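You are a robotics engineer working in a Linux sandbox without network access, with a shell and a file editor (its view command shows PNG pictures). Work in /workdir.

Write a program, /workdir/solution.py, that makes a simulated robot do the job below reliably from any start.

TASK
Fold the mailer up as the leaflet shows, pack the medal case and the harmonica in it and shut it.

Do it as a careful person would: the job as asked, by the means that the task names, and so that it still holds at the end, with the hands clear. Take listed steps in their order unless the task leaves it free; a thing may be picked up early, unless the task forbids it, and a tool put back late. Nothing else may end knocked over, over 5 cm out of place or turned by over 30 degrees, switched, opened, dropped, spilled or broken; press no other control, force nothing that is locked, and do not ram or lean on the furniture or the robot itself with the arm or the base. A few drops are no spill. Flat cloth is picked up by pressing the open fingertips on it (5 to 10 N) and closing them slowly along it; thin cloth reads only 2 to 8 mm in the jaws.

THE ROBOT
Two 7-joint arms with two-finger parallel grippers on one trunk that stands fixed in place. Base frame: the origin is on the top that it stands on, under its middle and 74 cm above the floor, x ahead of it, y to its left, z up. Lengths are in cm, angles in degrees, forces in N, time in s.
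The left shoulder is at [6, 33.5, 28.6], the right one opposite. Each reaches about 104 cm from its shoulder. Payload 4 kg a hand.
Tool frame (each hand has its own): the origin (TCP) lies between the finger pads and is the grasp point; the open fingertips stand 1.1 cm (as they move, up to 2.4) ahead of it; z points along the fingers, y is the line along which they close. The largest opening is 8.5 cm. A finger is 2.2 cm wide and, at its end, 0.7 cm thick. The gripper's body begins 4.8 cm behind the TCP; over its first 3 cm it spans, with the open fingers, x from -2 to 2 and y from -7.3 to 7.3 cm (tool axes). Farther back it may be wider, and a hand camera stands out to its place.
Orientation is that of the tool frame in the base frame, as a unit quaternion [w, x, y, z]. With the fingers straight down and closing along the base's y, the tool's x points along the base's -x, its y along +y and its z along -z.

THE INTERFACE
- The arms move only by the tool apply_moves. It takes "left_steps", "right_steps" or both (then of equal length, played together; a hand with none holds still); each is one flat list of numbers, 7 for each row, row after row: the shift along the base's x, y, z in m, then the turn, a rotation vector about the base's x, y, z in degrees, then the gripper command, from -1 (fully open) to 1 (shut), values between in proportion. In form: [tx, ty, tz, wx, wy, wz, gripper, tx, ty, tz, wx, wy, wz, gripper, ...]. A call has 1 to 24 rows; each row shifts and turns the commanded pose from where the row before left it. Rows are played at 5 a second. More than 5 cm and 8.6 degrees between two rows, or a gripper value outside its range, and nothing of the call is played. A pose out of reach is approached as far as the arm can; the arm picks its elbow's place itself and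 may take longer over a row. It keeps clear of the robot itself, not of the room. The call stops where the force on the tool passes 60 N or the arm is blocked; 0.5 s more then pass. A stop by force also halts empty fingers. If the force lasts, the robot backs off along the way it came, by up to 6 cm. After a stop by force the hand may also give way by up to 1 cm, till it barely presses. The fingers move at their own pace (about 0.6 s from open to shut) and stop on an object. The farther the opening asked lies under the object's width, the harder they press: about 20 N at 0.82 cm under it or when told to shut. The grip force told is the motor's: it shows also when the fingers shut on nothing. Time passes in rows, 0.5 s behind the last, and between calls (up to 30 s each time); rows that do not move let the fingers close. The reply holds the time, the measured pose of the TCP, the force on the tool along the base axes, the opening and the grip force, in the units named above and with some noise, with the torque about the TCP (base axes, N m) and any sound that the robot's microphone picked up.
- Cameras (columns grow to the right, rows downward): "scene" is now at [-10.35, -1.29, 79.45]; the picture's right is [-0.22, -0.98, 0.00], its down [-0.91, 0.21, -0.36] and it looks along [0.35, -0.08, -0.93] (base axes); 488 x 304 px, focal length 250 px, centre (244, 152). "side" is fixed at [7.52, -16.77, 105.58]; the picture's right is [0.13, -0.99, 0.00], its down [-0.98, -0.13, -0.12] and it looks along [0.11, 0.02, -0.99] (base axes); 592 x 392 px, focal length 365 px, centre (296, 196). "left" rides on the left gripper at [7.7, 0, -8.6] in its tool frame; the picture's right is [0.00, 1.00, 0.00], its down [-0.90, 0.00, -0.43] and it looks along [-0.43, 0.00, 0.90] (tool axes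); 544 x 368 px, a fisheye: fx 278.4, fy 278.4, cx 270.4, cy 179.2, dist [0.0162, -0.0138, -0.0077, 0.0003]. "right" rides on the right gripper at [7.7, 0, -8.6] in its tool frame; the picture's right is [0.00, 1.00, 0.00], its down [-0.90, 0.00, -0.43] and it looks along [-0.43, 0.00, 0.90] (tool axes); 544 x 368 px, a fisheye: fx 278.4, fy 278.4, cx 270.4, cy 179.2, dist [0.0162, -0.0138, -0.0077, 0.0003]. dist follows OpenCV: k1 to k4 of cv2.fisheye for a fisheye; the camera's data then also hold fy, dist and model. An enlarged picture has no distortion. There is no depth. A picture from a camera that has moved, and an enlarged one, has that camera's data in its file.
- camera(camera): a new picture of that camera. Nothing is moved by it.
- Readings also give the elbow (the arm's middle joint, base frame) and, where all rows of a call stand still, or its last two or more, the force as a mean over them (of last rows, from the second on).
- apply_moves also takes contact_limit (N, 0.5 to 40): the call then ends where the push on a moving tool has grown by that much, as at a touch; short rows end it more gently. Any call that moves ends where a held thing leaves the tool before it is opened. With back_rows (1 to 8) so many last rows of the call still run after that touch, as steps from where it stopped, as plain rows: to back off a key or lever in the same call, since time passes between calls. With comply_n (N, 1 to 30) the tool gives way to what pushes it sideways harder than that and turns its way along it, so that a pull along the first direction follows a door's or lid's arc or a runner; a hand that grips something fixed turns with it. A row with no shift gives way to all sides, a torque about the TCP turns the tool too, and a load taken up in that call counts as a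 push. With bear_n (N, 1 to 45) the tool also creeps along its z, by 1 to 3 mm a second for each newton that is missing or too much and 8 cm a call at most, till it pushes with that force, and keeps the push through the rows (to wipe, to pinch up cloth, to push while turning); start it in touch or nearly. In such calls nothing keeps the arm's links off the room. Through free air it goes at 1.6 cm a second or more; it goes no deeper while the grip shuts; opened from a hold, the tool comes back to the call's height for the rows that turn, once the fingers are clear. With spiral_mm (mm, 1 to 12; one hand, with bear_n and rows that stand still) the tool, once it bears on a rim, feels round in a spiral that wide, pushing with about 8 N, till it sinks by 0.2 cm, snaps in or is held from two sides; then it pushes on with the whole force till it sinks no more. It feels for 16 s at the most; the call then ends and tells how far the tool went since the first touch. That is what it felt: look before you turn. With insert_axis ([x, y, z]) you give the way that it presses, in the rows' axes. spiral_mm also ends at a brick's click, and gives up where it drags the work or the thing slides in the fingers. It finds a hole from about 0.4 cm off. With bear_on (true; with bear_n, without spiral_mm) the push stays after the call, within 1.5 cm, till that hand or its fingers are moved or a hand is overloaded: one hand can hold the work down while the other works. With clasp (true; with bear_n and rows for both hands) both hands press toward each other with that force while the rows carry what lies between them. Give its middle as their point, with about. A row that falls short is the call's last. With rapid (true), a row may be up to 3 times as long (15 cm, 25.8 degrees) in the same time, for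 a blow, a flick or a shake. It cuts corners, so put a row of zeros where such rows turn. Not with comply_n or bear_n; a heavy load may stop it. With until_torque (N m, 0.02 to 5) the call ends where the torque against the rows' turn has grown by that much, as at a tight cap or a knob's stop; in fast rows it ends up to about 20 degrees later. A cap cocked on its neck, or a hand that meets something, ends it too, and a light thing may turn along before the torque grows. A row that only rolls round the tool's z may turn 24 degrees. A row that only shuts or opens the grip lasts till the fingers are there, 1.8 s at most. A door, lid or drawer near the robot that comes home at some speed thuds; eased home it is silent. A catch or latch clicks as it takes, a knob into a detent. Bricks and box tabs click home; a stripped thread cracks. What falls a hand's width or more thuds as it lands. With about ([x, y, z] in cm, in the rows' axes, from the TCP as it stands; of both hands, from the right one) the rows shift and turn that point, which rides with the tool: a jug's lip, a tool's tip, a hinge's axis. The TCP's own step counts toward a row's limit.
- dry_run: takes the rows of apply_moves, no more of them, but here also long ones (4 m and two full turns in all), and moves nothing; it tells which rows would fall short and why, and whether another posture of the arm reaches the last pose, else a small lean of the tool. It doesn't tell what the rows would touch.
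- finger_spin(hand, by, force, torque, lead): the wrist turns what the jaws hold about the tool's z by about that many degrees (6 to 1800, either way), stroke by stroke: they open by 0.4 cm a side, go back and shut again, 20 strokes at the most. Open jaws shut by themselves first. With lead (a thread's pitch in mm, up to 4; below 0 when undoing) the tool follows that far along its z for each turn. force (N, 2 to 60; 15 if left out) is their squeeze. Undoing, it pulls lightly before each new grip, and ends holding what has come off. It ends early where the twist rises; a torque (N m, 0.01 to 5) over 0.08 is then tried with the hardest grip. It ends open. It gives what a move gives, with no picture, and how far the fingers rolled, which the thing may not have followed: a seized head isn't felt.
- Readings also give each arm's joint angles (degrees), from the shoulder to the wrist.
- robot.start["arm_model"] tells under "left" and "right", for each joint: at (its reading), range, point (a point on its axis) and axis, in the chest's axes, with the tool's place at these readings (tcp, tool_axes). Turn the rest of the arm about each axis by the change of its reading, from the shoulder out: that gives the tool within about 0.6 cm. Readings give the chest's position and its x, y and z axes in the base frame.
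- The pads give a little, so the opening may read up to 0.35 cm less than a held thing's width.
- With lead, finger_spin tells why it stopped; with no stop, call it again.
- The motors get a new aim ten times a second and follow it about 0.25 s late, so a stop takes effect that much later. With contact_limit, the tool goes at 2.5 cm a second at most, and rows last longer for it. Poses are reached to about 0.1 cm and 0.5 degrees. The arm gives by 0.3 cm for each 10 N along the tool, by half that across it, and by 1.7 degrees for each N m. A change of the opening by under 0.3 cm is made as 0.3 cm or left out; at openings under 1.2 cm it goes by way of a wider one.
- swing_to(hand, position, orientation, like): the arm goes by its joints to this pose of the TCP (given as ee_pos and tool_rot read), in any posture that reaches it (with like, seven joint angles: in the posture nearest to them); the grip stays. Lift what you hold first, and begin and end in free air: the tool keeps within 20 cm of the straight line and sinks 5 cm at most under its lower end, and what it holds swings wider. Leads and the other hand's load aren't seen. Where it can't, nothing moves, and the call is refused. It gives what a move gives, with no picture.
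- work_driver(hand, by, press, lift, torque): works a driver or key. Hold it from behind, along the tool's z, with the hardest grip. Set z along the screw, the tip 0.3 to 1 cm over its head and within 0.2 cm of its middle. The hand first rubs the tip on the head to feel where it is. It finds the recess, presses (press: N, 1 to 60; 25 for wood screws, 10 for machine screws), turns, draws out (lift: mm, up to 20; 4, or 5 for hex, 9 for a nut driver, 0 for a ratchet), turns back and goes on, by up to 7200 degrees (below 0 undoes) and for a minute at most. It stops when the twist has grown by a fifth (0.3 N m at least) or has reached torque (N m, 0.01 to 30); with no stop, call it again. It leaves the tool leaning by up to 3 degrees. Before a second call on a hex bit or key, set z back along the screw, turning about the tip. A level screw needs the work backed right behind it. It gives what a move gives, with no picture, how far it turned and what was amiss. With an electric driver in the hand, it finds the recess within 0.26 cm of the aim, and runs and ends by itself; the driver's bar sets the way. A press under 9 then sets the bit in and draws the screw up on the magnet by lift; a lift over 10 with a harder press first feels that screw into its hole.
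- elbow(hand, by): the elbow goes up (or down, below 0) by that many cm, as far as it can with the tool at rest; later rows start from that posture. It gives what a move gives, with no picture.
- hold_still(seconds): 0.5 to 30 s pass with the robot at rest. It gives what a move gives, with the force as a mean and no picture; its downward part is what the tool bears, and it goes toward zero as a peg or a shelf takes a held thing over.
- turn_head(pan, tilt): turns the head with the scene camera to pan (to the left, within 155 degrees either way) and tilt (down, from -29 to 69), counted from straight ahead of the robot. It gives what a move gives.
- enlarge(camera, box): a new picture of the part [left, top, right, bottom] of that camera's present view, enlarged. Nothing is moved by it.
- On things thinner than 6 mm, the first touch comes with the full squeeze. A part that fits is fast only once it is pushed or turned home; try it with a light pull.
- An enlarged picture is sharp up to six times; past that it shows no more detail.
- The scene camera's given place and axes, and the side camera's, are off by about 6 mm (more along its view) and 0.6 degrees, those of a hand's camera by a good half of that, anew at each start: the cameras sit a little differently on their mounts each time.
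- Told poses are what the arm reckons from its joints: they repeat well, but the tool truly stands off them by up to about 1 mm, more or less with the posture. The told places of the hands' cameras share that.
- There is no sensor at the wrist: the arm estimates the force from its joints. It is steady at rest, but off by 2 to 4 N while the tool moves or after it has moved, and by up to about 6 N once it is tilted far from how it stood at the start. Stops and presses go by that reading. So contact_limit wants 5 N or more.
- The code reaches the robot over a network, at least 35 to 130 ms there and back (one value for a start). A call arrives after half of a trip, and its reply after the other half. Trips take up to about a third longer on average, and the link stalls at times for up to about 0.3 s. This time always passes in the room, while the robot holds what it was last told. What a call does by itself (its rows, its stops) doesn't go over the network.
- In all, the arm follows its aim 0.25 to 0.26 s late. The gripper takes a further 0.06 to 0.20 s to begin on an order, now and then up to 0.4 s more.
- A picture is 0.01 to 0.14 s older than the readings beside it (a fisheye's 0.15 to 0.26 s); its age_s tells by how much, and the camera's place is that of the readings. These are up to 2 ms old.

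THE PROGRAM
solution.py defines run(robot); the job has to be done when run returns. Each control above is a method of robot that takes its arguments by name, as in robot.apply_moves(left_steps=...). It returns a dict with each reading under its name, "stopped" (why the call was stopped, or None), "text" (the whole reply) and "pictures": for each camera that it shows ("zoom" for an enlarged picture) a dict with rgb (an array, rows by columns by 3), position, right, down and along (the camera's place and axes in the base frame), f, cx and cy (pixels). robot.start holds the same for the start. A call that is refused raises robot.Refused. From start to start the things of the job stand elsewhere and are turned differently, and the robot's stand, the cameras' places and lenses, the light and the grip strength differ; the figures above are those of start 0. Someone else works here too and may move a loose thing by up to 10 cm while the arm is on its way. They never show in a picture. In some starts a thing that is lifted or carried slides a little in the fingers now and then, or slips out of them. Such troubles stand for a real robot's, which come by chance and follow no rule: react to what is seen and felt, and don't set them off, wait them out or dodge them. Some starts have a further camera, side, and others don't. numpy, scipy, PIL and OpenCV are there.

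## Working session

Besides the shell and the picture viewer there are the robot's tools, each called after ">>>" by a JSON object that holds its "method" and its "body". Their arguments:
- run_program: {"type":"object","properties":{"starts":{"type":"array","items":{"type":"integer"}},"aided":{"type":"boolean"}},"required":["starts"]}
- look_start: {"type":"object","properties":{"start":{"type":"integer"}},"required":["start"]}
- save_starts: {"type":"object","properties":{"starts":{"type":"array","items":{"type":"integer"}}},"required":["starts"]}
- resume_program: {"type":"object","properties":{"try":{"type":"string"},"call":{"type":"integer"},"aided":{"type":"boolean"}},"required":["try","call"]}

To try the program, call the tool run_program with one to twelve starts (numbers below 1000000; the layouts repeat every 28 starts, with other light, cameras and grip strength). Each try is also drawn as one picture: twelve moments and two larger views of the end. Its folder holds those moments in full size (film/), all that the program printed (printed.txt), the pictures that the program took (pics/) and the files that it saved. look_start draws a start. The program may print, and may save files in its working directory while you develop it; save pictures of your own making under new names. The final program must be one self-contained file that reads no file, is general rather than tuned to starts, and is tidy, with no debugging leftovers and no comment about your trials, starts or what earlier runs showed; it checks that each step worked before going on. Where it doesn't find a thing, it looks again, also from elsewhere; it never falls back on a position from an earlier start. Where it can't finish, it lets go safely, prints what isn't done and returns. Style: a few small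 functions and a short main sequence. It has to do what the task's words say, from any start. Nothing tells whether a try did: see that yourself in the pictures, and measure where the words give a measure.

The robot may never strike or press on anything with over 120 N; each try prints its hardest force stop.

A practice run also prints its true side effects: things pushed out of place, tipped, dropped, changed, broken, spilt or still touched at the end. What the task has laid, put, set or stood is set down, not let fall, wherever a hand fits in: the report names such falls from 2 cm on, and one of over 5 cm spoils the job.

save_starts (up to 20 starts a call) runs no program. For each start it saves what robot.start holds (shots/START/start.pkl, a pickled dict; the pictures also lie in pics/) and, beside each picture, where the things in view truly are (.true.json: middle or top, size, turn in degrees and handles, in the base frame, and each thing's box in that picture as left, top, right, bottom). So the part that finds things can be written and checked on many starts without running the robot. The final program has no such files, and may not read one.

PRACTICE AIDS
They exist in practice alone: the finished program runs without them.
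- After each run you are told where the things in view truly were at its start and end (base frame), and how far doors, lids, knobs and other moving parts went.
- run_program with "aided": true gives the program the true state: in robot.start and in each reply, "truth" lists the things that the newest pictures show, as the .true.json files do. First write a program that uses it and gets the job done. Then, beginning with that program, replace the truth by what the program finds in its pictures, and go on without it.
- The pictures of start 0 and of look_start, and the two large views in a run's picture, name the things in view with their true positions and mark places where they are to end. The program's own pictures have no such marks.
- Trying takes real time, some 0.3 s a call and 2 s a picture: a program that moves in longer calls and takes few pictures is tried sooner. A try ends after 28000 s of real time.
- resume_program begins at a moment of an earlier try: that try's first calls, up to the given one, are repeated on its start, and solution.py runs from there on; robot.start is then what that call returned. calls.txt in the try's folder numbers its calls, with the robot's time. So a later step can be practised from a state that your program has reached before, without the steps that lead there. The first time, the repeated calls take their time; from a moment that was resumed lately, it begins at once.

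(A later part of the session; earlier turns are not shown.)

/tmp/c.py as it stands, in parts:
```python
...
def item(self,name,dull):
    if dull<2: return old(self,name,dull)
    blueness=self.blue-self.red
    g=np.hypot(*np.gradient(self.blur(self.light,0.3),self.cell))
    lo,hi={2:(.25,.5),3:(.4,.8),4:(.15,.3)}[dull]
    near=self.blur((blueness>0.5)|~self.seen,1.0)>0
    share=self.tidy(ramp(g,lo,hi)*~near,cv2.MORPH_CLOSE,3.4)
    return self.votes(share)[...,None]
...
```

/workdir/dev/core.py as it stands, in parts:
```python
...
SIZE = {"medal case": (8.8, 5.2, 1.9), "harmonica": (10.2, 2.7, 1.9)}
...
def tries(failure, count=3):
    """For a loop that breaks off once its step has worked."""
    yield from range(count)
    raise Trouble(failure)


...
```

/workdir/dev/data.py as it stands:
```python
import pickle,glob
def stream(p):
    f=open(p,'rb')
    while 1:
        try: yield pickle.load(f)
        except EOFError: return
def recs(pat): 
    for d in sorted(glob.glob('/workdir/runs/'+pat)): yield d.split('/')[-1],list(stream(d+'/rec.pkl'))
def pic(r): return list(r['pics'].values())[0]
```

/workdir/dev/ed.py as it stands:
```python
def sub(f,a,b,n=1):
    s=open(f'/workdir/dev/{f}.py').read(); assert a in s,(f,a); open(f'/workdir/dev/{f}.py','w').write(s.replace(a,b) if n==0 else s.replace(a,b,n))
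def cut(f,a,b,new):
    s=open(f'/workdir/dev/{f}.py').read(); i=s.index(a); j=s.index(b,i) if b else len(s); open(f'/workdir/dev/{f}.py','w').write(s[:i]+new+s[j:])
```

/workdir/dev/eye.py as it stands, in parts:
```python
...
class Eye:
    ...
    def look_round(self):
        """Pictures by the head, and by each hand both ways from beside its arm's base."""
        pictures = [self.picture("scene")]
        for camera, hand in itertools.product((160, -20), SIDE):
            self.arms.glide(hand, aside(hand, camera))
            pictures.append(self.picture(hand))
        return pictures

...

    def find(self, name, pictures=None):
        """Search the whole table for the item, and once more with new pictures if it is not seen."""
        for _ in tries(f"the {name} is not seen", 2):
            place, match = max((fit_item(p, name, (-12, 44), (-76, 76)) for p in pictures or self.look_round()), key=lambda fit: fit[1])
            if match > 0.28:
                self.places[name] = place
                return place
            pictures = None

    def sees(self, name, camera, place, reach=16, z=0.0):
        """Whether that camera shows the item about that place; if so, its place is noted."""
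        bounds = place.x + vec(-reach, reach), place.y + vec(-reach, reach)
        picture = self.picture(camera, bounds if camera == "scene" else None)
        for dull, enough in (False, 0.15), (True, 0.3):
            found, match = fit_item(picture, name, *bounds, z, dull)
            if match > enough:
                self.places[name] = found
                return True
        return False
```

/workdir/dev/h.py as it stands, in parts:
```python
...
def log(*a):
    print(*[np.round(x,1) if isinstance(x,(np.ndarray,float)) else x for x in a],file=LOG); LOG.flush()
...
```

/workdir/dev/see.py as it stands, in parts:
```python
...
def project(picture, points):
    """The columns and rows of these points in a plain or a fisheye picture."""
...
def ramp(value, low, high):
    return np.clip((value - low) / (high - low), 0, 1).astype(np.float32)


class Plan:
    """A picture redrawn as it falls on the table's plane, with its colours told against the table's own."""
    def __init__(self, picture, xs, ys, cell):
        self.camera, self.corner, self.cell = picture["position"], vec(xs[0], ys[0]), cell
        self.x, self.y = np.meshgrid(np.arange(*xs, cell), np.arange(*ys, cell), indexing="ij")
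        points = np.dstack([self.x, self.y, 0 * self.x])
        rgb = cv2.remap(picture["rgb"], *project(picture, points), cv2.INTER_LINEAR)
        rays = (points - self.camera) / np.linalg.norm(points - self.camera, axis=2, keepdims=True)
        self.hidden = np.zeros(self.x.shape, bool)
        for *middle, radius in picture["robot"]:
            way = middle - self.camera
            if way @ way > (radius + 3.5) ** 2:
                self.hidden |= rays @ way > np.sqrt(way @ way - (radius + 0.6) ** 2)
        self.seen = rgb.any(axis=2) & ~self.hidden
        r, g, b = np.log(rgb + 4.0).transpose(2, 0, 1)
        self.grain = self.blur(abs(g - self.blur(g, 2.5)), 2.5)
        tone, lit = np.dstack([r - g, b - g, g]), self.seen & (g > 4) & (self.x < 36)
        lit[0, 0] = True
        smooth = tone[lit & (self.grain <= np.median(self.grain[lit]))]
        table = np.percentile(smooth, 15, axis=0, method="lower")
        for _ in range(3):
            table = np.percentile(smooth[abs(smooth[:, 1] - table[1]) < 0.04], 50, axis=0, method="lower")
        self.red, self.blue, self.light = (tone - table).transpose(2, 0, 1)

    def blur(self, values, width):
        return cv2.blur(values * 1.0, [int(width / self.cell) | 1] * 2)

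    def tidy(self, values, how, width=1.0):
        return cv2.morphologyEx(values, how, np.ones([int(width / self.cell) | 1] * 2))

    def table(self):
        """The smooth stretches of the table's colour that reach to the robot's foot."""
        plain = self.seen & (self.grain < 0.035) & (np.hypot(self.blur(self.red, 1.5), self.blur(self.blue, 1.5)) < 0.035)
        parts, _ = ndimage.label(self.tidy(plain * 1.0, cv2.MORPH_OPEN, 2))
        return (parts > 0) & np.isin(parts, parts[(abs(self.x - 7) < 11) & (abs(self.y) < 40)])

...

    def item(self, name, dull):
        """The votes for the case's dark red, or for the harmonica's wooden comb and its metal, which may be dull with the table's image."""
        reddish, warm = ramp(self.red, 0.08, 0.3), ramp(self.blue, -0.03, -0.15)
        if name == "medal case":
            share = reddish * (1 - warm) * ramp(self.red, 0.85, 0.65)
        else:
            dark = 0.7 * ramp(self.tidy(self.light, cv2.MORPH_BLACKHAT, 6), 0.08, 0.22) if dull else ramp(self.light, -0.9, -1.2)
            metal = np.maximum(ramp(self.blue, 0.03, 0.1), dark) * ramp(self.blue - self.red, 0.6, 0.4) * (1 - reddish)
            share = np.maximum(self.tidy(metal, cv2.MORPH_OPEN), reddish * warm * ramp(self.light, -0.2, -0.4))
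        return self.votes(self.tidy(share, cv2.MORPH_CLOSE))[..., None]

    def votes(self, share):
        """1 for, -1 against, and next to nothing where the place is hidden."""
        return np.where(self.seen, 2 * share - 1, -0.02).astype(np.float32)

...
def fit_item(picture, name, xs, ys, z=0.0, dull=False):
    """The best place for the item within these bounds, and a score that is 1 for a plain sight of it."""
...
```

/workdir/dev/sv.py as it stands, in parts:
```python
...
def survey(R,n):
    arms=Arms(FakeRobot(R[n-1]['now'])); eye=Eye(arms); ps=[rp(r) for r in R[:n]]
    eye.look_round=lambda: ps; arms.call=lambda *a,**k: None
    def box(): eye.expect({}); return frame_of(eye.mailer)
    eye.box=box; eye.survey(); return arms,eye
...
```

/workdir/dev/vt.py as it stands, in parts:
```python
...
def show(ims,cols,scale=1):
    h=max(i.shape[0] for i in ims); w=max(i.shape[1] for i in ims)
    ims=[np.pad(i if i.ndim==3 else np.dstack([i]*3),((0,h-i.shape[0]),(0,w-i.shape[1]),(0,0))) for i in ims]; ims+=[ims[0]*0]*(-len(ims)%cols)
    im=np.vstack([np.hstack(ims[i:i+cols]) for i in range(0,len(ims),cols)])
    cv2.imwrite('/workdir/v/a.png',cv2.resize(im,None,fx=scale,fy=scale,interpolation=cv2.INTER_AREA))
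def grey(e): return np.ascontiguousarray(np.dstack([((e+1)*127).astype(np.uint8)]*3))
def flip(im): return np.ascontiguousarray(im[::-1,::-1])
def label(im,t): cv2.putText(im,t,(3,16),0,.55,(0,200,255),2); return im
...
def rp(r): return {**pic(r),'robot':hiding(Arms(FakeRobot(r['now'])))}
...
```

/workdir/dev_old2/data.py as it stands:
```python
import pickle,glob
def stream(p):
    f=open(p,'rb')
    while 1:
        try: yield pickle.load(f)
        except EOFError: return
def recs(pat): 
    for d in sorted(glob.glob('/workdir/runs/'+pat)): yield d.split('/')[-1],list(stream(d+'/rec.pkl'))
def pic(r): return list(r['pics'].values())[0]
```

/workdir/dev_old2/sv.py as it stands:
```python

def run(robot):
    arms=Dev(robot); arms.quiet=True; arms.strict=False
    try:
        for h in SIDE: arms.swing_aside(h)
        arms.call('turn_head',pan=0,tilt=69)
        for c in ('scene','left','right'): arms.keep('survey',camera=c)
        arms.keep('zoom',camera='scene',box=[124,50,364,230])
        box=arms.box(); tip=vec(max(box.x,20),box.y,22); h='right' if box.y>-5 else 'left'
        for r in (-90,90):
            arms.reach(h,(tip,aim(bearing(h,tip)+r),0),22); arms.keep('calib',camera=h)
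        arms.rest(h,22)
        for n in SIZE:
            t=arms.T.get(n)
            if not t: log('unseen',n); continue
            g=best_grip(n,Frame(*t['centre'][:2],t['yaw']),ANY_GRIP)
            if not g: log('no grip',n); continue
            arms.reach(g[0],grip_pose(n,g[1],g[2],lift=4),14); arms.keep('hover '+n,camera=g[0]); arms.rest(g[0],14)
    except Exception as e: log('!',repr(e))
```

>>> {"method": "resume_program", "body": {"try": "112_start70", "call": 444, "aided": true}}

```text
start 70: the program ran to its end; ended at 1222 s after 54 calls; force stops 0; side effects: kb box is still touched; kb box right side is still touched; kb box right inner is still touched; kb box flap is still touched; picture: runs/116_start70/film.png
truly, at the start (base frame, cm): mailer middle [2.1, -15.8, 0.2], turned -85.0 degrees; medal case middle [16.5, 14.1, 1.0], turned -167.0 degrees; mailer inside top [2.5, -15.8, 0.3], turned -85.0 degrees; harmonica middle [19.5, -53.4, 1.0], turned 141.0 degrees; mailer leaflet middle [44.0, 6.0, 13.3], turned -82.0 degrees; mailer tuck flap middle [27.7, -13.5, 0.2], turned to -0.0 degrees (shut 90.0, open 0.0); mailer left lid wing middle [18.5, -3.8, 0.2], turned to 0.0 degrees (shut 90.0, open 0.0); mailer lid middle [19.4, -14.3, 0.2], turned to -0.0 degrees (shut 90.0, open 0.0); laptop drive middle [66.0, 6.0, 6.0], turned 0.0 degrees; mailer left back ear middle [9.7, -3.6, 0.2], turned to 0.0 degrees (shut 90.0, open 0.0); mailer right lid wing middle [20.4, -24.7, 0.2], turned to 0.0 degrees (shut 90.0, open 0.0); laptop drive middle [66.0, 12.0, 6.0], turned 180.0 degrees; mailer back wall middle [10.8, -15.0, 0.2], turned to -0.0 degrees (shut 90.0, open 0.0); wiping dock middle [66.0, -18.0, 3.1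], turned 90.0 degrees; stick holder middle [69.0, 11.0, 1.5], turned 90.0 degrees; dock leaflet middle [46.9, -40.0, 13.3], turned 90.0 degrees
truly, at the end (base frame, cm): mailer middle [21.4, -2.8, 0.2], turned -105.0 degrees; medal case middle [5.6, -56.6, 1.0], turned -120.0 degrees; mailer inside top [21.7, -2.9, 0.3], turned -105.0 degrees; harmonica middle [19.5, -53.4, 1.0], turned 141.0 degrees; mailer right outer wall middle [19.0, -11.8, 3.3], turned to 89.6 degrees (shut 90.0, open 0.0); mailer right inner wall middle [19.2, -11.2, 3.4], turned to 92.8 degrees (shut 90.0, open 0.0); mailer right wall top middle [19.1, -11.5, 6.5], turned to 87.7 degrees (shut 90.0, open 0.0); mailer left wall top middle [23.6, 6.0, 6.5], turned to 85.3 degrees (shut 90.0, open 0.0); mailer left lid wing middle [29.6, 6.0, 12.0], turned to -3.5 degrees (shut 90.0, open 0.0); mailer left inner wall middle [23.5, 5.6, 3.4], turned to 94.0 degrees (shut 90.0, open 0.0); mailer left outer wall middle [23.7, 6.3, 3.3], turned to 89.6 degrees (shut 90.0, open 0.0); mailer left front ear middle [20.6, 6.7, 3.1], turned to 89.8 degrees (shut 90.0, open 0.0); mailer left back ear middle [26.7, 5.1, 3.2], turned to 89.8 degrees (shut 90.0, open 0.0); mailer front wall middle [15.9, -1.3, 3.3], turned to 90.9 degrees (shut 90.0, open 0.0); mailer lid middle [26.8, -4.2, 11.9], turned to 0.8 degrees (shut 90.0, open 0.0); mailer back wall middle [26.8, -4.2, 3.3], turned to 89.6 degrees (shut 90.0, open 0.0)
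truly, parts that move: mailer tuck flap turns from 90 (shut) to 0 (open) degrees: -0 at the start, -0 to 15.9 on the way, 15.9 at the end; mailer left lid wing turns from 90 (shut) to 0 (open) degrees: 0 at the start, -3.6 to 0 on the way, -3.5 at the end; mailer lid turns from 90 (shut) to 0 (open) degrees: -0 at the start, -0 to 0.8 on the way, 0.8 at the end; mailer left back ear turns from 90 (shut) to 0 (open) degrees: 0 at the start, 0 to 96 on the way, 89.8 at the end; mailer right lid wing turns from 90 (shut) to 0 (open) degrees: 0 at the start, 0 to 0.9 on the way, 0.8 at the end; mailer back wall turns from 90 (shut) to 0 (open) degrees: -0 at the start, -0 to 89.7 on the way, 89.6 at the end; mailer right outer wall turns from 90 (shut) to 0 (open) degrees: 89.6 at the start, 89.6 to 89.6 on the way, 89.6 at the end; mailer right inner wall turns from 90 (shut) to 0 (open) degrees: 92.7 at the start, 92.7 to 92.8 on the way, 92.8 at the end
```

```bash
cd /workdir; dev/lg | cut -c1-180
```

```text
#445 t1150 EYE! do_job x1 (21.5,-2.7,-14.5) err(0.21,0.19,0.5)
#457 t1173 part BW=90 FW=91 LBE=96 LFE=96 LIW=49 LDW=-4 LOW=90 LWT=67 D=1 RBE=90 RFE=90 RIW=93 RDW=1 ROW=90 RWT=88 TF=16 box=(21.3,-2.8,-15.0,0) meda=(5.6,-56.6,1.0,-120.0,0) harm=
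#458 t=1174 l[23.0, 4.0, 6.9] F[2, 0, 2] g2.5 j63,33,-18,115,33,52,91 sw11 e17,13,64
#459 t1174 part LIW=51 LOW=79 LWT=60
#460 t=1176 l[23.6, 6.6, 6.9] F[0, 0, 1] g6.7 j56,27,-18,127,36,36,92 sw9 e17,18,66
#461 t1176 part LIW=54 LOW=73 LWT=62
#462 t=1178 l[23.6, 6.5, 5.9] F[0, -2, 2] g6.7 j44,22,-14,140,44,8,94 sw7 e18,22,67
#463 t1178 part LIW=53 LWT=61
#464 t=1179 l[23.1, 4.9, 6.1] F[1, 1, 3] g3.3 j42,22,-18,140,42,8,94 sw8 e18,23,68
#465 t1179 part LIW=51 LOW=90 LWT=55
#466 t=1180 l[23.2, 5.5, 6.2] F[-2, -1, 3] g1.8 j15,26,-39,139,39,9,107 sw18 e24,29,66
#467 t1180 part LIW=54 LWT=60
#468 t=1183 l[23.4, 5.9, 10.2] F[0, 2, 2] g1.9 j35,20,-36,130,34,34,97 sw13 e18,26,68
#469 t1183 part LIW=37 LOW=66 LWT=41
#470 t=1186 l[24.5, 10.2, 8.7] F[0, -1, 1] g6.3 j14,19,-40,140,33,16,112 sw14 e19,30,68
#471 t1186 part LOW=58
#472 t=1188 l[24.5, 10.1, 5.4] F[0, -1, 2] g7.3 j-23,48,-56,140,38,11,136 sw40 e34,46,57
#473 t1188 part LIW=48 LOW=55 LWT=54
#474 t=1190 l[23.5, 6.3, 6.1] F[0, 0, 2] g4.8 j-12,42,-55,139,34,9,128 sw35 e33,40,60
#475 t1190 part LIW=46 LOW=77 LWT=52
#476 t=1193 l[23.1, 4.9, 6.1] F[1, 1, 3] g3.3 j44,21,-16,140,38,8,99 sw7 e17,23,68
#477 t1193 part LIW=50 LOW=90 LWT=56
#479 t=1195 l[23.3, 5.6, 6.3] F[-3, -1, 5] g1.7 j16,26,-38,139,35,8,111 sw17 e23,29,67
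#480 t1195 part LIW=52 LWT=58 lF[-3,-1,5]g1.7
#481 t=1197 l[23.3, 5.3, 3.8] F[1, 0, 4] g2.1 j53,27,-16,134,47,20,84 sw8 e18,18,66
#482 t1197 down True LBE=94 LFE=94 LIW=57 LWT=98 box=(21.4,-2.8,-15.0,0) lF[1,0,4]g2.1
#485 t1200 part LBE=90 LFE=90 LIW=96 LOW=89 LWT=75 box=(21.3,-2.8,-15.0,0) lF[1,-1,8]g1.8
#496 t1217 part LIW=102 LOW=90 LWT=77
#497 t=1222 l[23.4, 5.7, 8.7] F[0, 0, 1] g0.0 j41,20,-29,131,35,30,96 sw11 e17,24,68 heard: click, click
#498 t1222 seated LIW=94 LWT=85 box=(21.4,-2.8,-15.0,0)
DONE 1221.5 cpu 4.0
```

```bash
cd /workdir && grep -h "heard" runs/1[01]*/log.txt | sed 's/.*heard/heard/' | sort | uniq -c; head -12 runs/112_start81/log.txt | cut -c1-200; wc -l runs/112_start81/log.txt; tail -5 runs/112_start81/log.txt | cut -c1-200;  head -12 runs/112_start66/log.txt | cut -c1-200; python /tmp/e.py; cat dev/sv.py
```

```text
     21 heard: click, click
      1 heard: thud stopped in row 13 (right hand): the held thing left the tool; the commanded pose is now the measured one
      1 heard: thud stopped in row 6 (right hand): the held thing left the tool; the commanded pose is now the measured one
#4 t20 clear_arms box=(15.8,3.4,-160.0,0) meda=(23.8,-27.5,1.0,-83.0,0) harm=(14.6,33.5,1.0,-76.0,0)
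#20 t50 FIND meda (24.2,-27.2,96) err(0.41,0.31,-0.5) z1.0 tilt0
#20 t50 FIND harm (14.2,33.4,103) err(-0.35,-0.12,-1.0) z1.0 tilt0
room 30.0 stands 369
Trouble: there is no way to put the medal case aside ['run', 'do_job', 'g', 'packing_grip', 'parking_plan']
5 runs/112_start81/log.txt
#4 t20 clear_arms box=(15.8,3.4,-160.0,0) meda=(23.8,-27.5,1.0,-83.0,0) harm=(14.6,33.5,1.0,-76.0,0)
#20 t50 FIND meda (24.2,-27.2,96) err(0.41,0.31,-0.5) z1.0 tilt0
#20 t50 FIND harm (14.2,33.4,103) err(-0.35,-0.12,-1.0) z1.0 tilt0
room 30.0 stands 369
Trouble: there is no way to put the medal case aside ['run', 'do_job', 'g', 'packing_grip', 'parking_plan']
#4 t11 clear_arms box=(16.3,2.0,-167.0,0) meda=(19.6,-37.5,1.0,-43.0,0) harm=(1.7,24.1,1.0,167.0,0)
#21 t42 FIND meda (19.5,-36.9,137) err(-0.06,0.56,-0.0) z1.0 tilt0
#21 t42 FIND harm (1.8,24.6,168) err(0.15,0.45,0.5) z1.0 tilt0
room 31.5 stands 369
#29 t58 SEES right True meda (19.3,-37.3,136) err(-0.31,0.16,-1.0) z1.0 tilt0
#43 t78 SEES right True meda (21.7,-50.3,0) err(-0.77,-0.17,0.0) z1.0 tilt0
#48 t83 packing_grip meda=(22.5,-50.1,1.0,0.0,0)
  ! dry right [ 1.8 24.6  1.4] would fall short: row 15, 16 (row 15: the arm would meet the robot's body; short by 1.1 cm and 1.0 degrees; no
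  ! dry right [ 1.8 24.6  1.4] would fall short: row 15, 16 (row 15: the arm would meet the robot's body; short by 1.1 cm and 1.0 degrees; no
  ! dry right [ 1.8 24.6  1.3] would fall short: row 15, 16 (row 15: the arm would meet the robot's body; short by 1.3 cm and 1.0 degrees; no
  ! dry right [ 1.8 24.6  1.2] would fall short: row 15, 16 (row 15: the arm would meet the robot's body; short by 1.4 cm and 1.0 degrees; no
  ! dry right [ 1.8 24.6  1.2] would fall short: row 18, 19 (row 18: the arm would meet the robot's body; short by 1.6 cm and 2.0 degrees; no
0 | meda (20,-33,-5) n27 right sk0 l24 r5.9 | harm (1,18,19) n67 left sk0 l-24 r3.2
1 | meda (17,-24,47) n115 left sk0 l4 r3.1 | harm (22,47,9) fit left 12 r6.5
2 | meda (23,13,61) n251 left sk0 l0 r6.5 | harm (21,-47,-51) fit right 12 r6.4
3 | meda (18,22,78) n127 right sk0 l-4 r2.9 | harm (25,-43,-44) n27 right sk-12 l-12 r4.4
4 | meda (20,-16,160) n253 left sk0 l0 r6.5 | harm (25,52,-23) fit left 0 r6.7
5 | meda (22,-10,7) n324 right sk0 l0 r6.5 | harm (21,53,-167) fit left -8 r6.8
6 | meda (7,-11,-136) n107 left sk0 l8 r1.1 | harm (2,56,-98) fit left 8 r6.6
7 | meda (15,-20,-43) n146 left sk0 l0 r3.4 | harm (23,51,-155) fit left 4 r6.5
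8 | meda (24,-39,-22) fit right 16 r6.4 | harm (20,24,38) n155 right sk0 l0 r4.5
9 | meda (18,29,4) n31 right sk0 l8 r3.4 | harm (17,-35,-72) n17 right sk0 l-40 r2.8
10 | meda (20,-38,-43) n30 right sk0 l24 r5.7 | harm (2,24,167) n10 left sk-24 l-48 r1.7
11 | meda (11,17,-35) n175 right sk0 l0 r4.4 | harm (5,-48,44) fit right 24 r5.7
12 | meda (24,-40,-126) n87 right sk0 l-28 r5.6 | harm (9,21,173) n94 right sk0 l20 r3.0
13 | meda (16,8,24) n239 left sk0 l0 r6.5 | harm (18,-38,-71) n28 right sk0 l32 r5.1
14 | meda (16,14,-167) n171 right sk0 l0 r6.5 | harm (20,-53,141) fit right 4 r6.5
15 | meda (23,-36,-132) n106 right sk0 l-24 r5.8 | harm (17,21,11) n183 right sk0 l0 r3.4
16 | meda (10,-7,75) n35 left sk12 l20 r2.7 | harm (18,50,-7) fit left 16 r6.2
17 | meda (8,-23,16) n55 right sk0 l-40 r1.5 | harm (25,41,-83) n108 left sk0 l-24 r5.8
18 | meda (16,-7,168) n305 right sk0 l0 r3.0 | harm (16,59,148) fit left 0 r6.7
19 | meda (16,-40,-122) n36 right sk-12 l-48 r2.4 | harm (28,42,156) fit left -8 r6.6
20 | meda (5,-19,-76) n20 left sk0 l-4 r1.0 | harm (19,32,33) n27 left sk0 l28 r5.5
21 | meda (11,-14,7) n200 left sk0 l0 r5.2 | harm (18,51,-85) fit left -12 r6.5
22 | meda (14,-18,-157) n184 left sk0 l0 r4.3 | harm (-0,54,-5) n42 left sk12 l-40 r4.3
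23 | meda (25,-14,-23) n350 right sk0 l0 r6.5 | harm (16,61,127) fit left 0 r6.8
24 | meda (29,-12,-60) n308 right sk0 l0 r6.5 | harm (16,59,-40) fit left 0 r6.7
25 | meda (24,-28,-83) n137 left sk0 l0 r5.7 | harm (15,34,-76) n22 left sk12 l-44 r1.0
26 | meda (19,-50,2) fit right 12 r6.2 | harm (16,27,38) n35 left sk0 l-40 r3.9
27 | meda (4,-18,107) n19 left sk0 l-4 r0.9 | harm (29,53,93) fit left 0 r6.8
exec(open('/workdir/dev/vt.py').read())
import pickle
def survey(R,n):
    arms=Arms(FakeRobot(R[n-1]['now'])); eye=Eye(arms); ps=[rp(r) for r in R[:n]]
    eye.look_round=lambda: ps; arms.call=lambda *a,**k: None
    def box(): eye.expect({}); return frame_of(eye.mailer)
    eye.box=box; eye.survey(); return arms,eye
if __name__=='__main__':
  ims=[]
  for name,R in recs(sys.argv[1]):
    t0=time.time(); arms,eye=survey(R,int(sys.argv[2])); b=frame_of(eye.mailer)
    S=np.array(eye.stands).reshape(-1,4)
    print(name,int(name.split('start')[1])%28,f'room {arms.room} stands',sorted(set(S[:,0].tolist())),f'box({b.x:.0f},{b.y:.0f},{b.yaw:.0f})',{k[:4]:(round(p.x),round(p.y),round(p.yaw)) for k,p in eye.places.items()},round(time.time()-t0,1))
    im=grey(np.clip(eye.bare/6.5,0,1)*1.5-1+(eye.bare>6.5)*.5); im[int((arms.room+40)*2)%220]=(0,0,255); ims.append(label(flip(im),name[9:]))
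  show(ims,4)
```

```bash
cd /workdir && cat > /tmp/f.py <<'E'
import sys; sys.argv=['']
__name__='x'
exec(open('/workdir/dev/sv.py').read())
ims=[]
for name,R in recs('112*'):
    R=[r for r in R if isinstance(r['tag'],list)]
    arms,eye=survey(R,5)
    im=grey(np.clip(eye.bare/6.5,0,1)*1.5-1+(eye.bare>6.5)*.5); im[int((arms.room+40)*2)%220]=(0,0,255); ims.append(label(flip(im),name[9:]+' '+str(int(name[9:])%28)))
    if name.endswith('81'): pics=[pic(r)['rgb'][...,::-1] for r in R[:5]]
show(ims+[cv2.resize(p,(320,220)) for p in pics],5)
E
python /tmp/f.py
```

```text
(no output)
```

View /workdir/v/a.png

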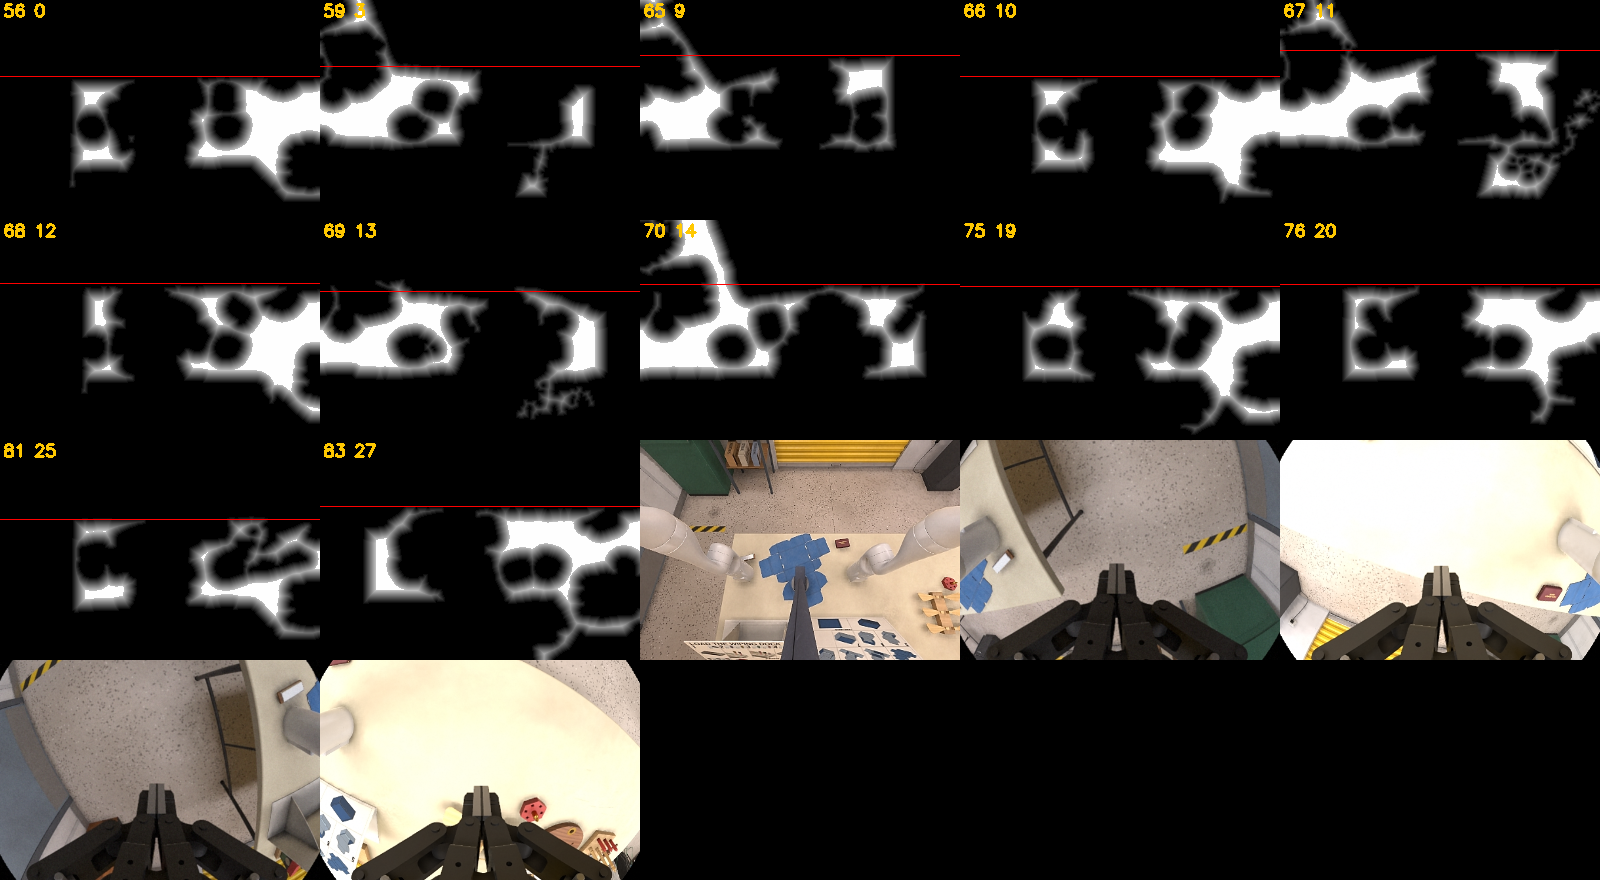

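```bash
cd /workdir && cat > /tmp/f.py <<'E'
exec(open('/workdir/dev/vt.py').read())
R=[r for r in dict(recs('112_start81'))['112_start81'] if isinstance(r['tag'],list)]
ims=[]
for i in (0,2,4):
    p=rp(R[i]); P=Plan(p,(-40,70),(-80,80),0.5)
    pts=np.dstack([P.x,P.y,0*P.x]); rgb=cv2.remap(p['rgb'],*project(p,pts),cv2.INTER_LINEAR)
    ims+=[flip(rgb[...,::-1]),flip(grey(P.table()*2.-1)),flip(grey(np.clip(P.blue*5,-1,1))),flip(grey(np.clip(P.red*5,-1,1))),flip(grey(np.clip(P.grain*20-1,-1,1)))]
show(ims,5)
import glob
for s in range(28):
    o=[]
    for c in ('scene','left','right'):
        im=cv2.imread(f'/workdir/shots/{s}/pics/000_{c}.png'); o.append(round((im.max(axis=2)>250).mean(),2) if im is not None else None)
    print(s,*o,end=' | ')
print()
for name,R in recs('112*'):
    R=[r for r in R if isinstance(r['tag'],list)]; print(name[9:],[round(float((pic(r)['rgb'].max(axis=2)>250).mean()),2) for r in R[:5]])
E
python /tmp/f.py
```

```text
0 0.0 0.0 0.0 | 1 0.0 0.06 0.0 | 2 0.0 0.0 0.04 | 3 0.0 0.0 0.0 | 4 0.0 0.0 0.0 | 5 0.0 0.0 0.0 | 6 0.0 0.0 0.0 | 7 0.0 0.0 0.0 | 8 0.0 0.0 0.0 | 9 0.0 0.0 0.0 | 10 0.0 0.0 0.01 | 11 0.0 0.0 0.0 | 12 0.01 0.0 0.0 | 13 0.0 0.0 0.0 | 14 0.0 0.0 0.0 | 15 0.0 0.0 0.0 | 16 0.0 0.0 0.0 | 17 0.0 0.0 0.0 | 18 0.0 0.0 0.0 | 19 0.0 0.0 0.0 | 20 0.0 0.0 0.0 | 21 0.0 0.0 0.0 | 22 0.0 0.01 0.0 | 23 0.0 0.24 0.0 | 24 0.0 0.0 0.0 | 25 0.0 0.0 0.0 | 26 0.0 0.0 0.0 | 27 0.0 0.01 0.02 | 
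56 [0.0, 0.0, 0.0, 0.0, 0.0]
59 [0.0, 0.03, 0.0, 0.0, 0.15]
65 [0.0, 0.0, 0.0, 0.0, 0.0]
66 [0.0, 0.0, 0.0, 0.0, 0.0]
67 [0.0, 0.0, 0.0, 0.0, 0.0]
68 [0.0, 0.0, 0.02, 0.0, 0.15]
69 [0.0, 0.0, 0.0, 0.0, 0.0]
70 [0.01, 0.0, 0.0, 0.0, 0.01]
75 [0.0, 0.0, 0.09, 0.0, 0.37]
76 [0.0, 0.0, 0.0, 0.0, 0.0]
81 [0.01, 0.0, 0.66, 0.0, 0.65]
83 [0.0, 0.0, 0.0, 0.0, 0.0]
```

View /workdir/v/a.png

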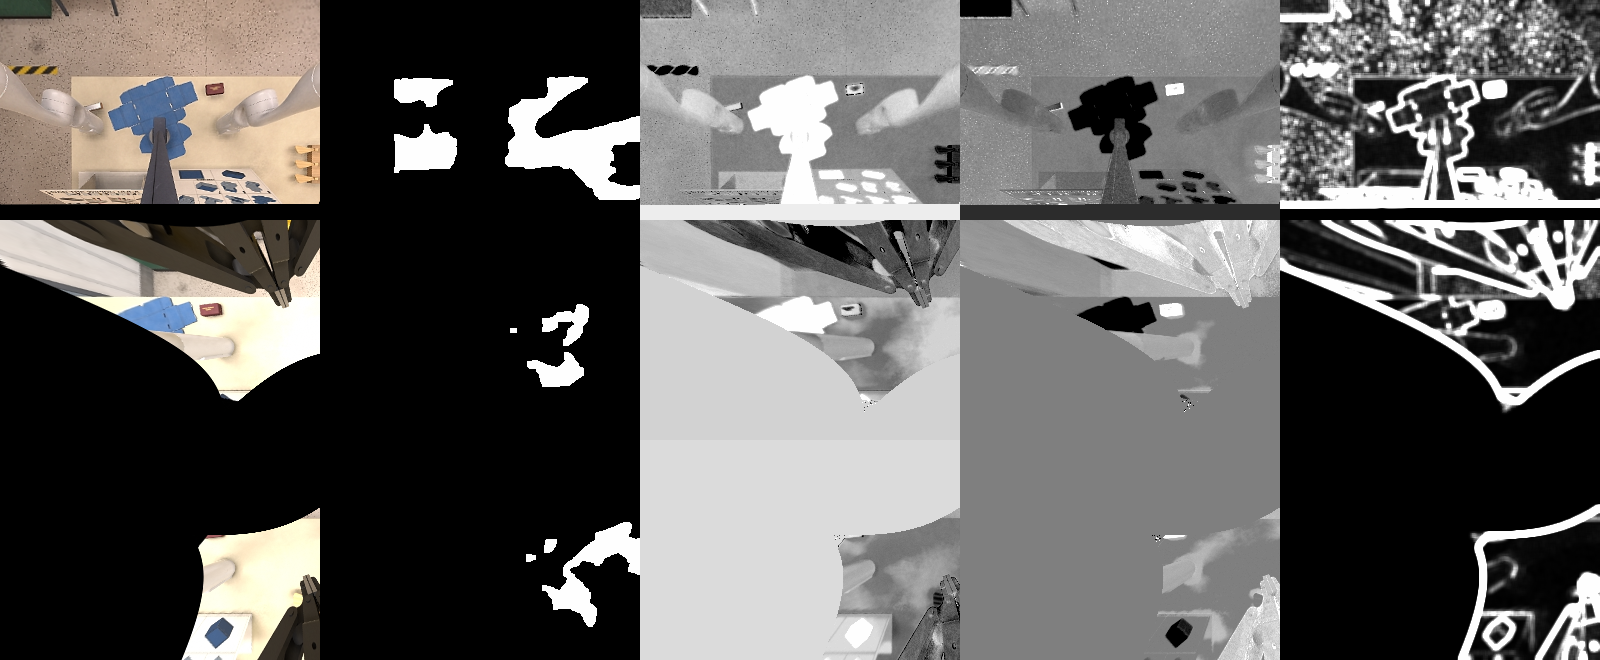

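```bash
cd /workdir && cat > /tmp/ed1.py <<'E'
exec(open('/workdir/dev/ed.py').read())
sub('see','''        self.red, self.blue, self.light = (tone - table).transpose(2, 0, 1)
''','''        tone[(rgb[..., 0] > 250) & (table[2] > np.log(215))] = table
        self.red, self.blue, self.light = (tone - table).transpose(2, 0, 1)
''')
cut('see','    def item(self, name, dull):','    def votes(','''    def item(self, name, by_edges):
        """The votes for the case's dark red or the harmonica's wood and metal; or, as metal may mirror the table, for what lies between edges."""
        reddish, warm = ramp(self.red, 0.08, 0.3), ramp(self.blue, -0.03, -0.15)
        if by_edges:
            slope = np.hypot(*np.gradient(self.blur(self.light, 0.3), self.cell))
            clear = self.blur((self.blue - self.red > 0.5) | ~self.seen, 1) == 0
            share = self.tidy(ramp(slope, 0.4, 0.8) * clear, cv2.MORPH_CLOSE, SIZE[name][1] + 0.7)
        elif name == "medal case":
            share = reddish * (1 - warm) * ramp(self.red, 0.85, 0.65)
        else:
            metal = np.maximum(ramp(self.blue, 0.03, 0.1), ramp(self.light, -0.9, -1.2)) * ramp(self.blue - self.red, 0.6, 0.4) * (1 - reddish)
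            share = np.maximum(self.tidy(metal, cv2.MORPH_OPEN), reddish * warm * ramp(self.light, -0.2, -0.4))
        return self.votes(self.tidy(share, cv2.MORPH_CLOSE))[..., None] * (0.6 if by_edges else 1)

''')
sub('see','dull','by_edges',0)
cut('eye','    def find(self','@@@' if 0 else '    def sees(','''    def find(self, name, pictures=None):
        """Search the whole table for the item, and again with new pictures if it is not seen."""
        for attempt in tries(f"the {name} is not seen"):
            fits = [fit_item(p, name, (-12, 44), (-76, 76), 0, attempt == 2) for p in pictures or self.look_round()]
            self.places[name], match = max(fits, key=lambda fit: fit[1])
            if match > 0.28:
                return
            pictures = None

''')
cut('eye','        for dull, enough','',  '''        found, match = max((fit_item(picture, name, *bounds, z, by_edges) for by_edges in (False, True)), key=lambda fit: fit[1])
        if match > 0.15:
            self.places[name] = found
        return match > 0.15
''')
E
python /tmp/ed1.py; cat > /tmp/f.py <<'E'
import sys; sys.argv=['']
__name__='x'
exec(open('/workdir/dev/sv.py').read())
ims=[]
for name,R in recs('112*'):
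    R=[r for r in R if isinstance(r['tag'],list)]
    arms,eye=survey(R,5)
    im=grey(np.clip(eye.bare/6.5,0,1)*1.5-1+(eye.bare>6.5)*.5); im[int((arms.room+40)*2)%220]=(0,0,255); ims.append(label(flip(im),name[9:]+' '+str(int(name[9:])%28)))
    for it in SIZE:
        t=R[4]['T'][it]['centre']; s=f'{name[9:]} {it[:4]} {t[:2]}'
        for gain in (1,1.45):
          for e in (0,1):
            s+=' |'
            for i,r in enumerate(R[:5]):
                p=rp(r); p['rgb']=np.clip(p['rgb']*(gain if i else 1.),0,255).astype(np.uint8)
                f,m=fit_item(p,it,(-12,44),(-76,76),0,e)
                if m>.2 and (i or gain==1): s+=f" {'sLRLR'[i]}{m:.2f}{'' if np.hypot(f.x-t[0],f.y-t[1])<3.5 else f'X({f.x:.0f},{f.y:.0f})'}"
        print(s,flush=True)
show(ims,4)
E
time python /tmp/f.py
```

```text
56 meda [20.3, -32.7] | s0.67 R0.76 R0.60 | s0.40 R0.32 R0.24 | R0.83 R0.61 | R0.37 R0.25
56 harm [0.8, 17.5] | s0.69 | s0.24X(21,-30) R0.25X(20,-35) | R0.44X(33,40) | R0.25X(20,-35)
59 meda [18.3, 22.0] | s0.72 L0.67 L0.49 | s0.42 L0.41 L0.25 | L0.34 L0.42 | L0.33 L0.30
59 harm [25.2, -42.7] | s0.46 R0.41 | s0.24X(17,23) L0.21X(24,74) | |
65 meda [18.5, 29.3] | s0.73 L0.86 L0.70 | s0.43 L0.24 L0.21 R0.20X(17,-35) | L0.86 L0.69 | L0.21
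65 harm [16.6, -34.7] | s0.65 R0.60 R0.77 | s0.24X(18,28) L0.26X(18,31) R0.44 R0.44 | | L0.26X(19,31) L0.23X(16,28)
66 meda [19.6, -37.5] | s0.75 R0.90 R0.72 | s0.34 R0.32 R0.32 | R0.49 R0.55 | R0.39 R0.32
66 harm [1.7, 24.1] | s0.65 | s0.22X(21,-37) | L0.27X(40,32) |
67 meda [10.9, 16.7] | s0.69 L0.29X(24,74) | s0.22 L0.33X(25,73) L0.32X(25,73) | | L0.26X(24,73) L0.28X(26,74) R0.22X(6,-49)
67 harm [4.9, -48.4] | s0.42X(38,26) R0.62 R0.60 | s0.21X(13,18) L0.24X(25,74) L0.22X(25,74) R0.46 | R0.74 R0.72 | L0.23X(25,74) R0.41
68 meda [23.7, -39.5] | s0.58 R0.84 R0.31 | s0.40 L0.29X(19,45) R0.40 | | L0.31X(19,45) R0.40
68 harm [8.6, 21.0] | s0.76 | s0.30X(36,55) L0.23X(19,46) | R0.32X(24,-39) | L0.25X(19,46)
69 meda [16.2, 8.4] | s0.77 L0.42 | s0.29 R0.28X(17,-38) L0.36X(20,68) | L0.41 | R0.32X(38,34) L0.29X(20,68)
69 harm [17.9, -37.8] | s0.68 L0.33X(34,-11) R0.72 R0.80 | s0.36 R0.45 | L0.33X(34,-11) R0.54X(38,33) R0.70 | R0.32X(38,34)
70 meda [16.5, 14.1] | s0.72 L0.60 | s0.42 L0.38X(20,68) L0.24X(20,69) | L0.59 | L0.35X(20,68)
70 harm [19.5, -53.4] | s0.22X(35,18) R0.61 R0.37 | s0.24X(16,16) L0.24X(21,69) R0.30 R0.28 | R0.54X(38,21) | L0.22X(22,69)
75 meda [16.4, -39.7] | s0.30 R0.80 R0.84 | L0.22X(24,47) R0.39 R0.37 | R0.36 R0.44 | L0.27X(24,47) R0.41 R0.39
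75 harm [28.0, 41.8] | s0.41 | s0.43 R0.25X(16,-38) | L0.22X(36,32) | R0.25X(16,-38)
76 meda [5.0, -18.7] | s0.77 | s0.44 R0.22X(36,45) | | R0.21X(36,45)
76 harm [19.0, 31.7] | s0.70 L0.43 L0.55 | s0.48 R0.28X(38,45) L0.22 | L0.25X(37,32) | R0.27X(38,48)
81 meda [23.8, -27.5] | s0.78 R0.90 | s0.28 | R0.43 | R0.32
81 harm [14.6, 33.5] | s0.59 L0.79 L0.55 | s0.25X(26,-27) R0.24X(37,47) | L0.28X(38,31) R0.43X(23,-16) | R0.25X(37,48)
83 meda [4.1, -17.8] | s0.83 | s0.42 R0.40X(5,-72) | | R0.40X(5,-72)
83 harm [28.9, 53.2] | s0.41 | s0.27X(-4,-61) R0.37X(36,46) L0.34X(19,61) | | R0.35X(36,46) L0.34X(19,61)
real	3m24.936s
user	3m23.161s
sys	0m1.880s
```

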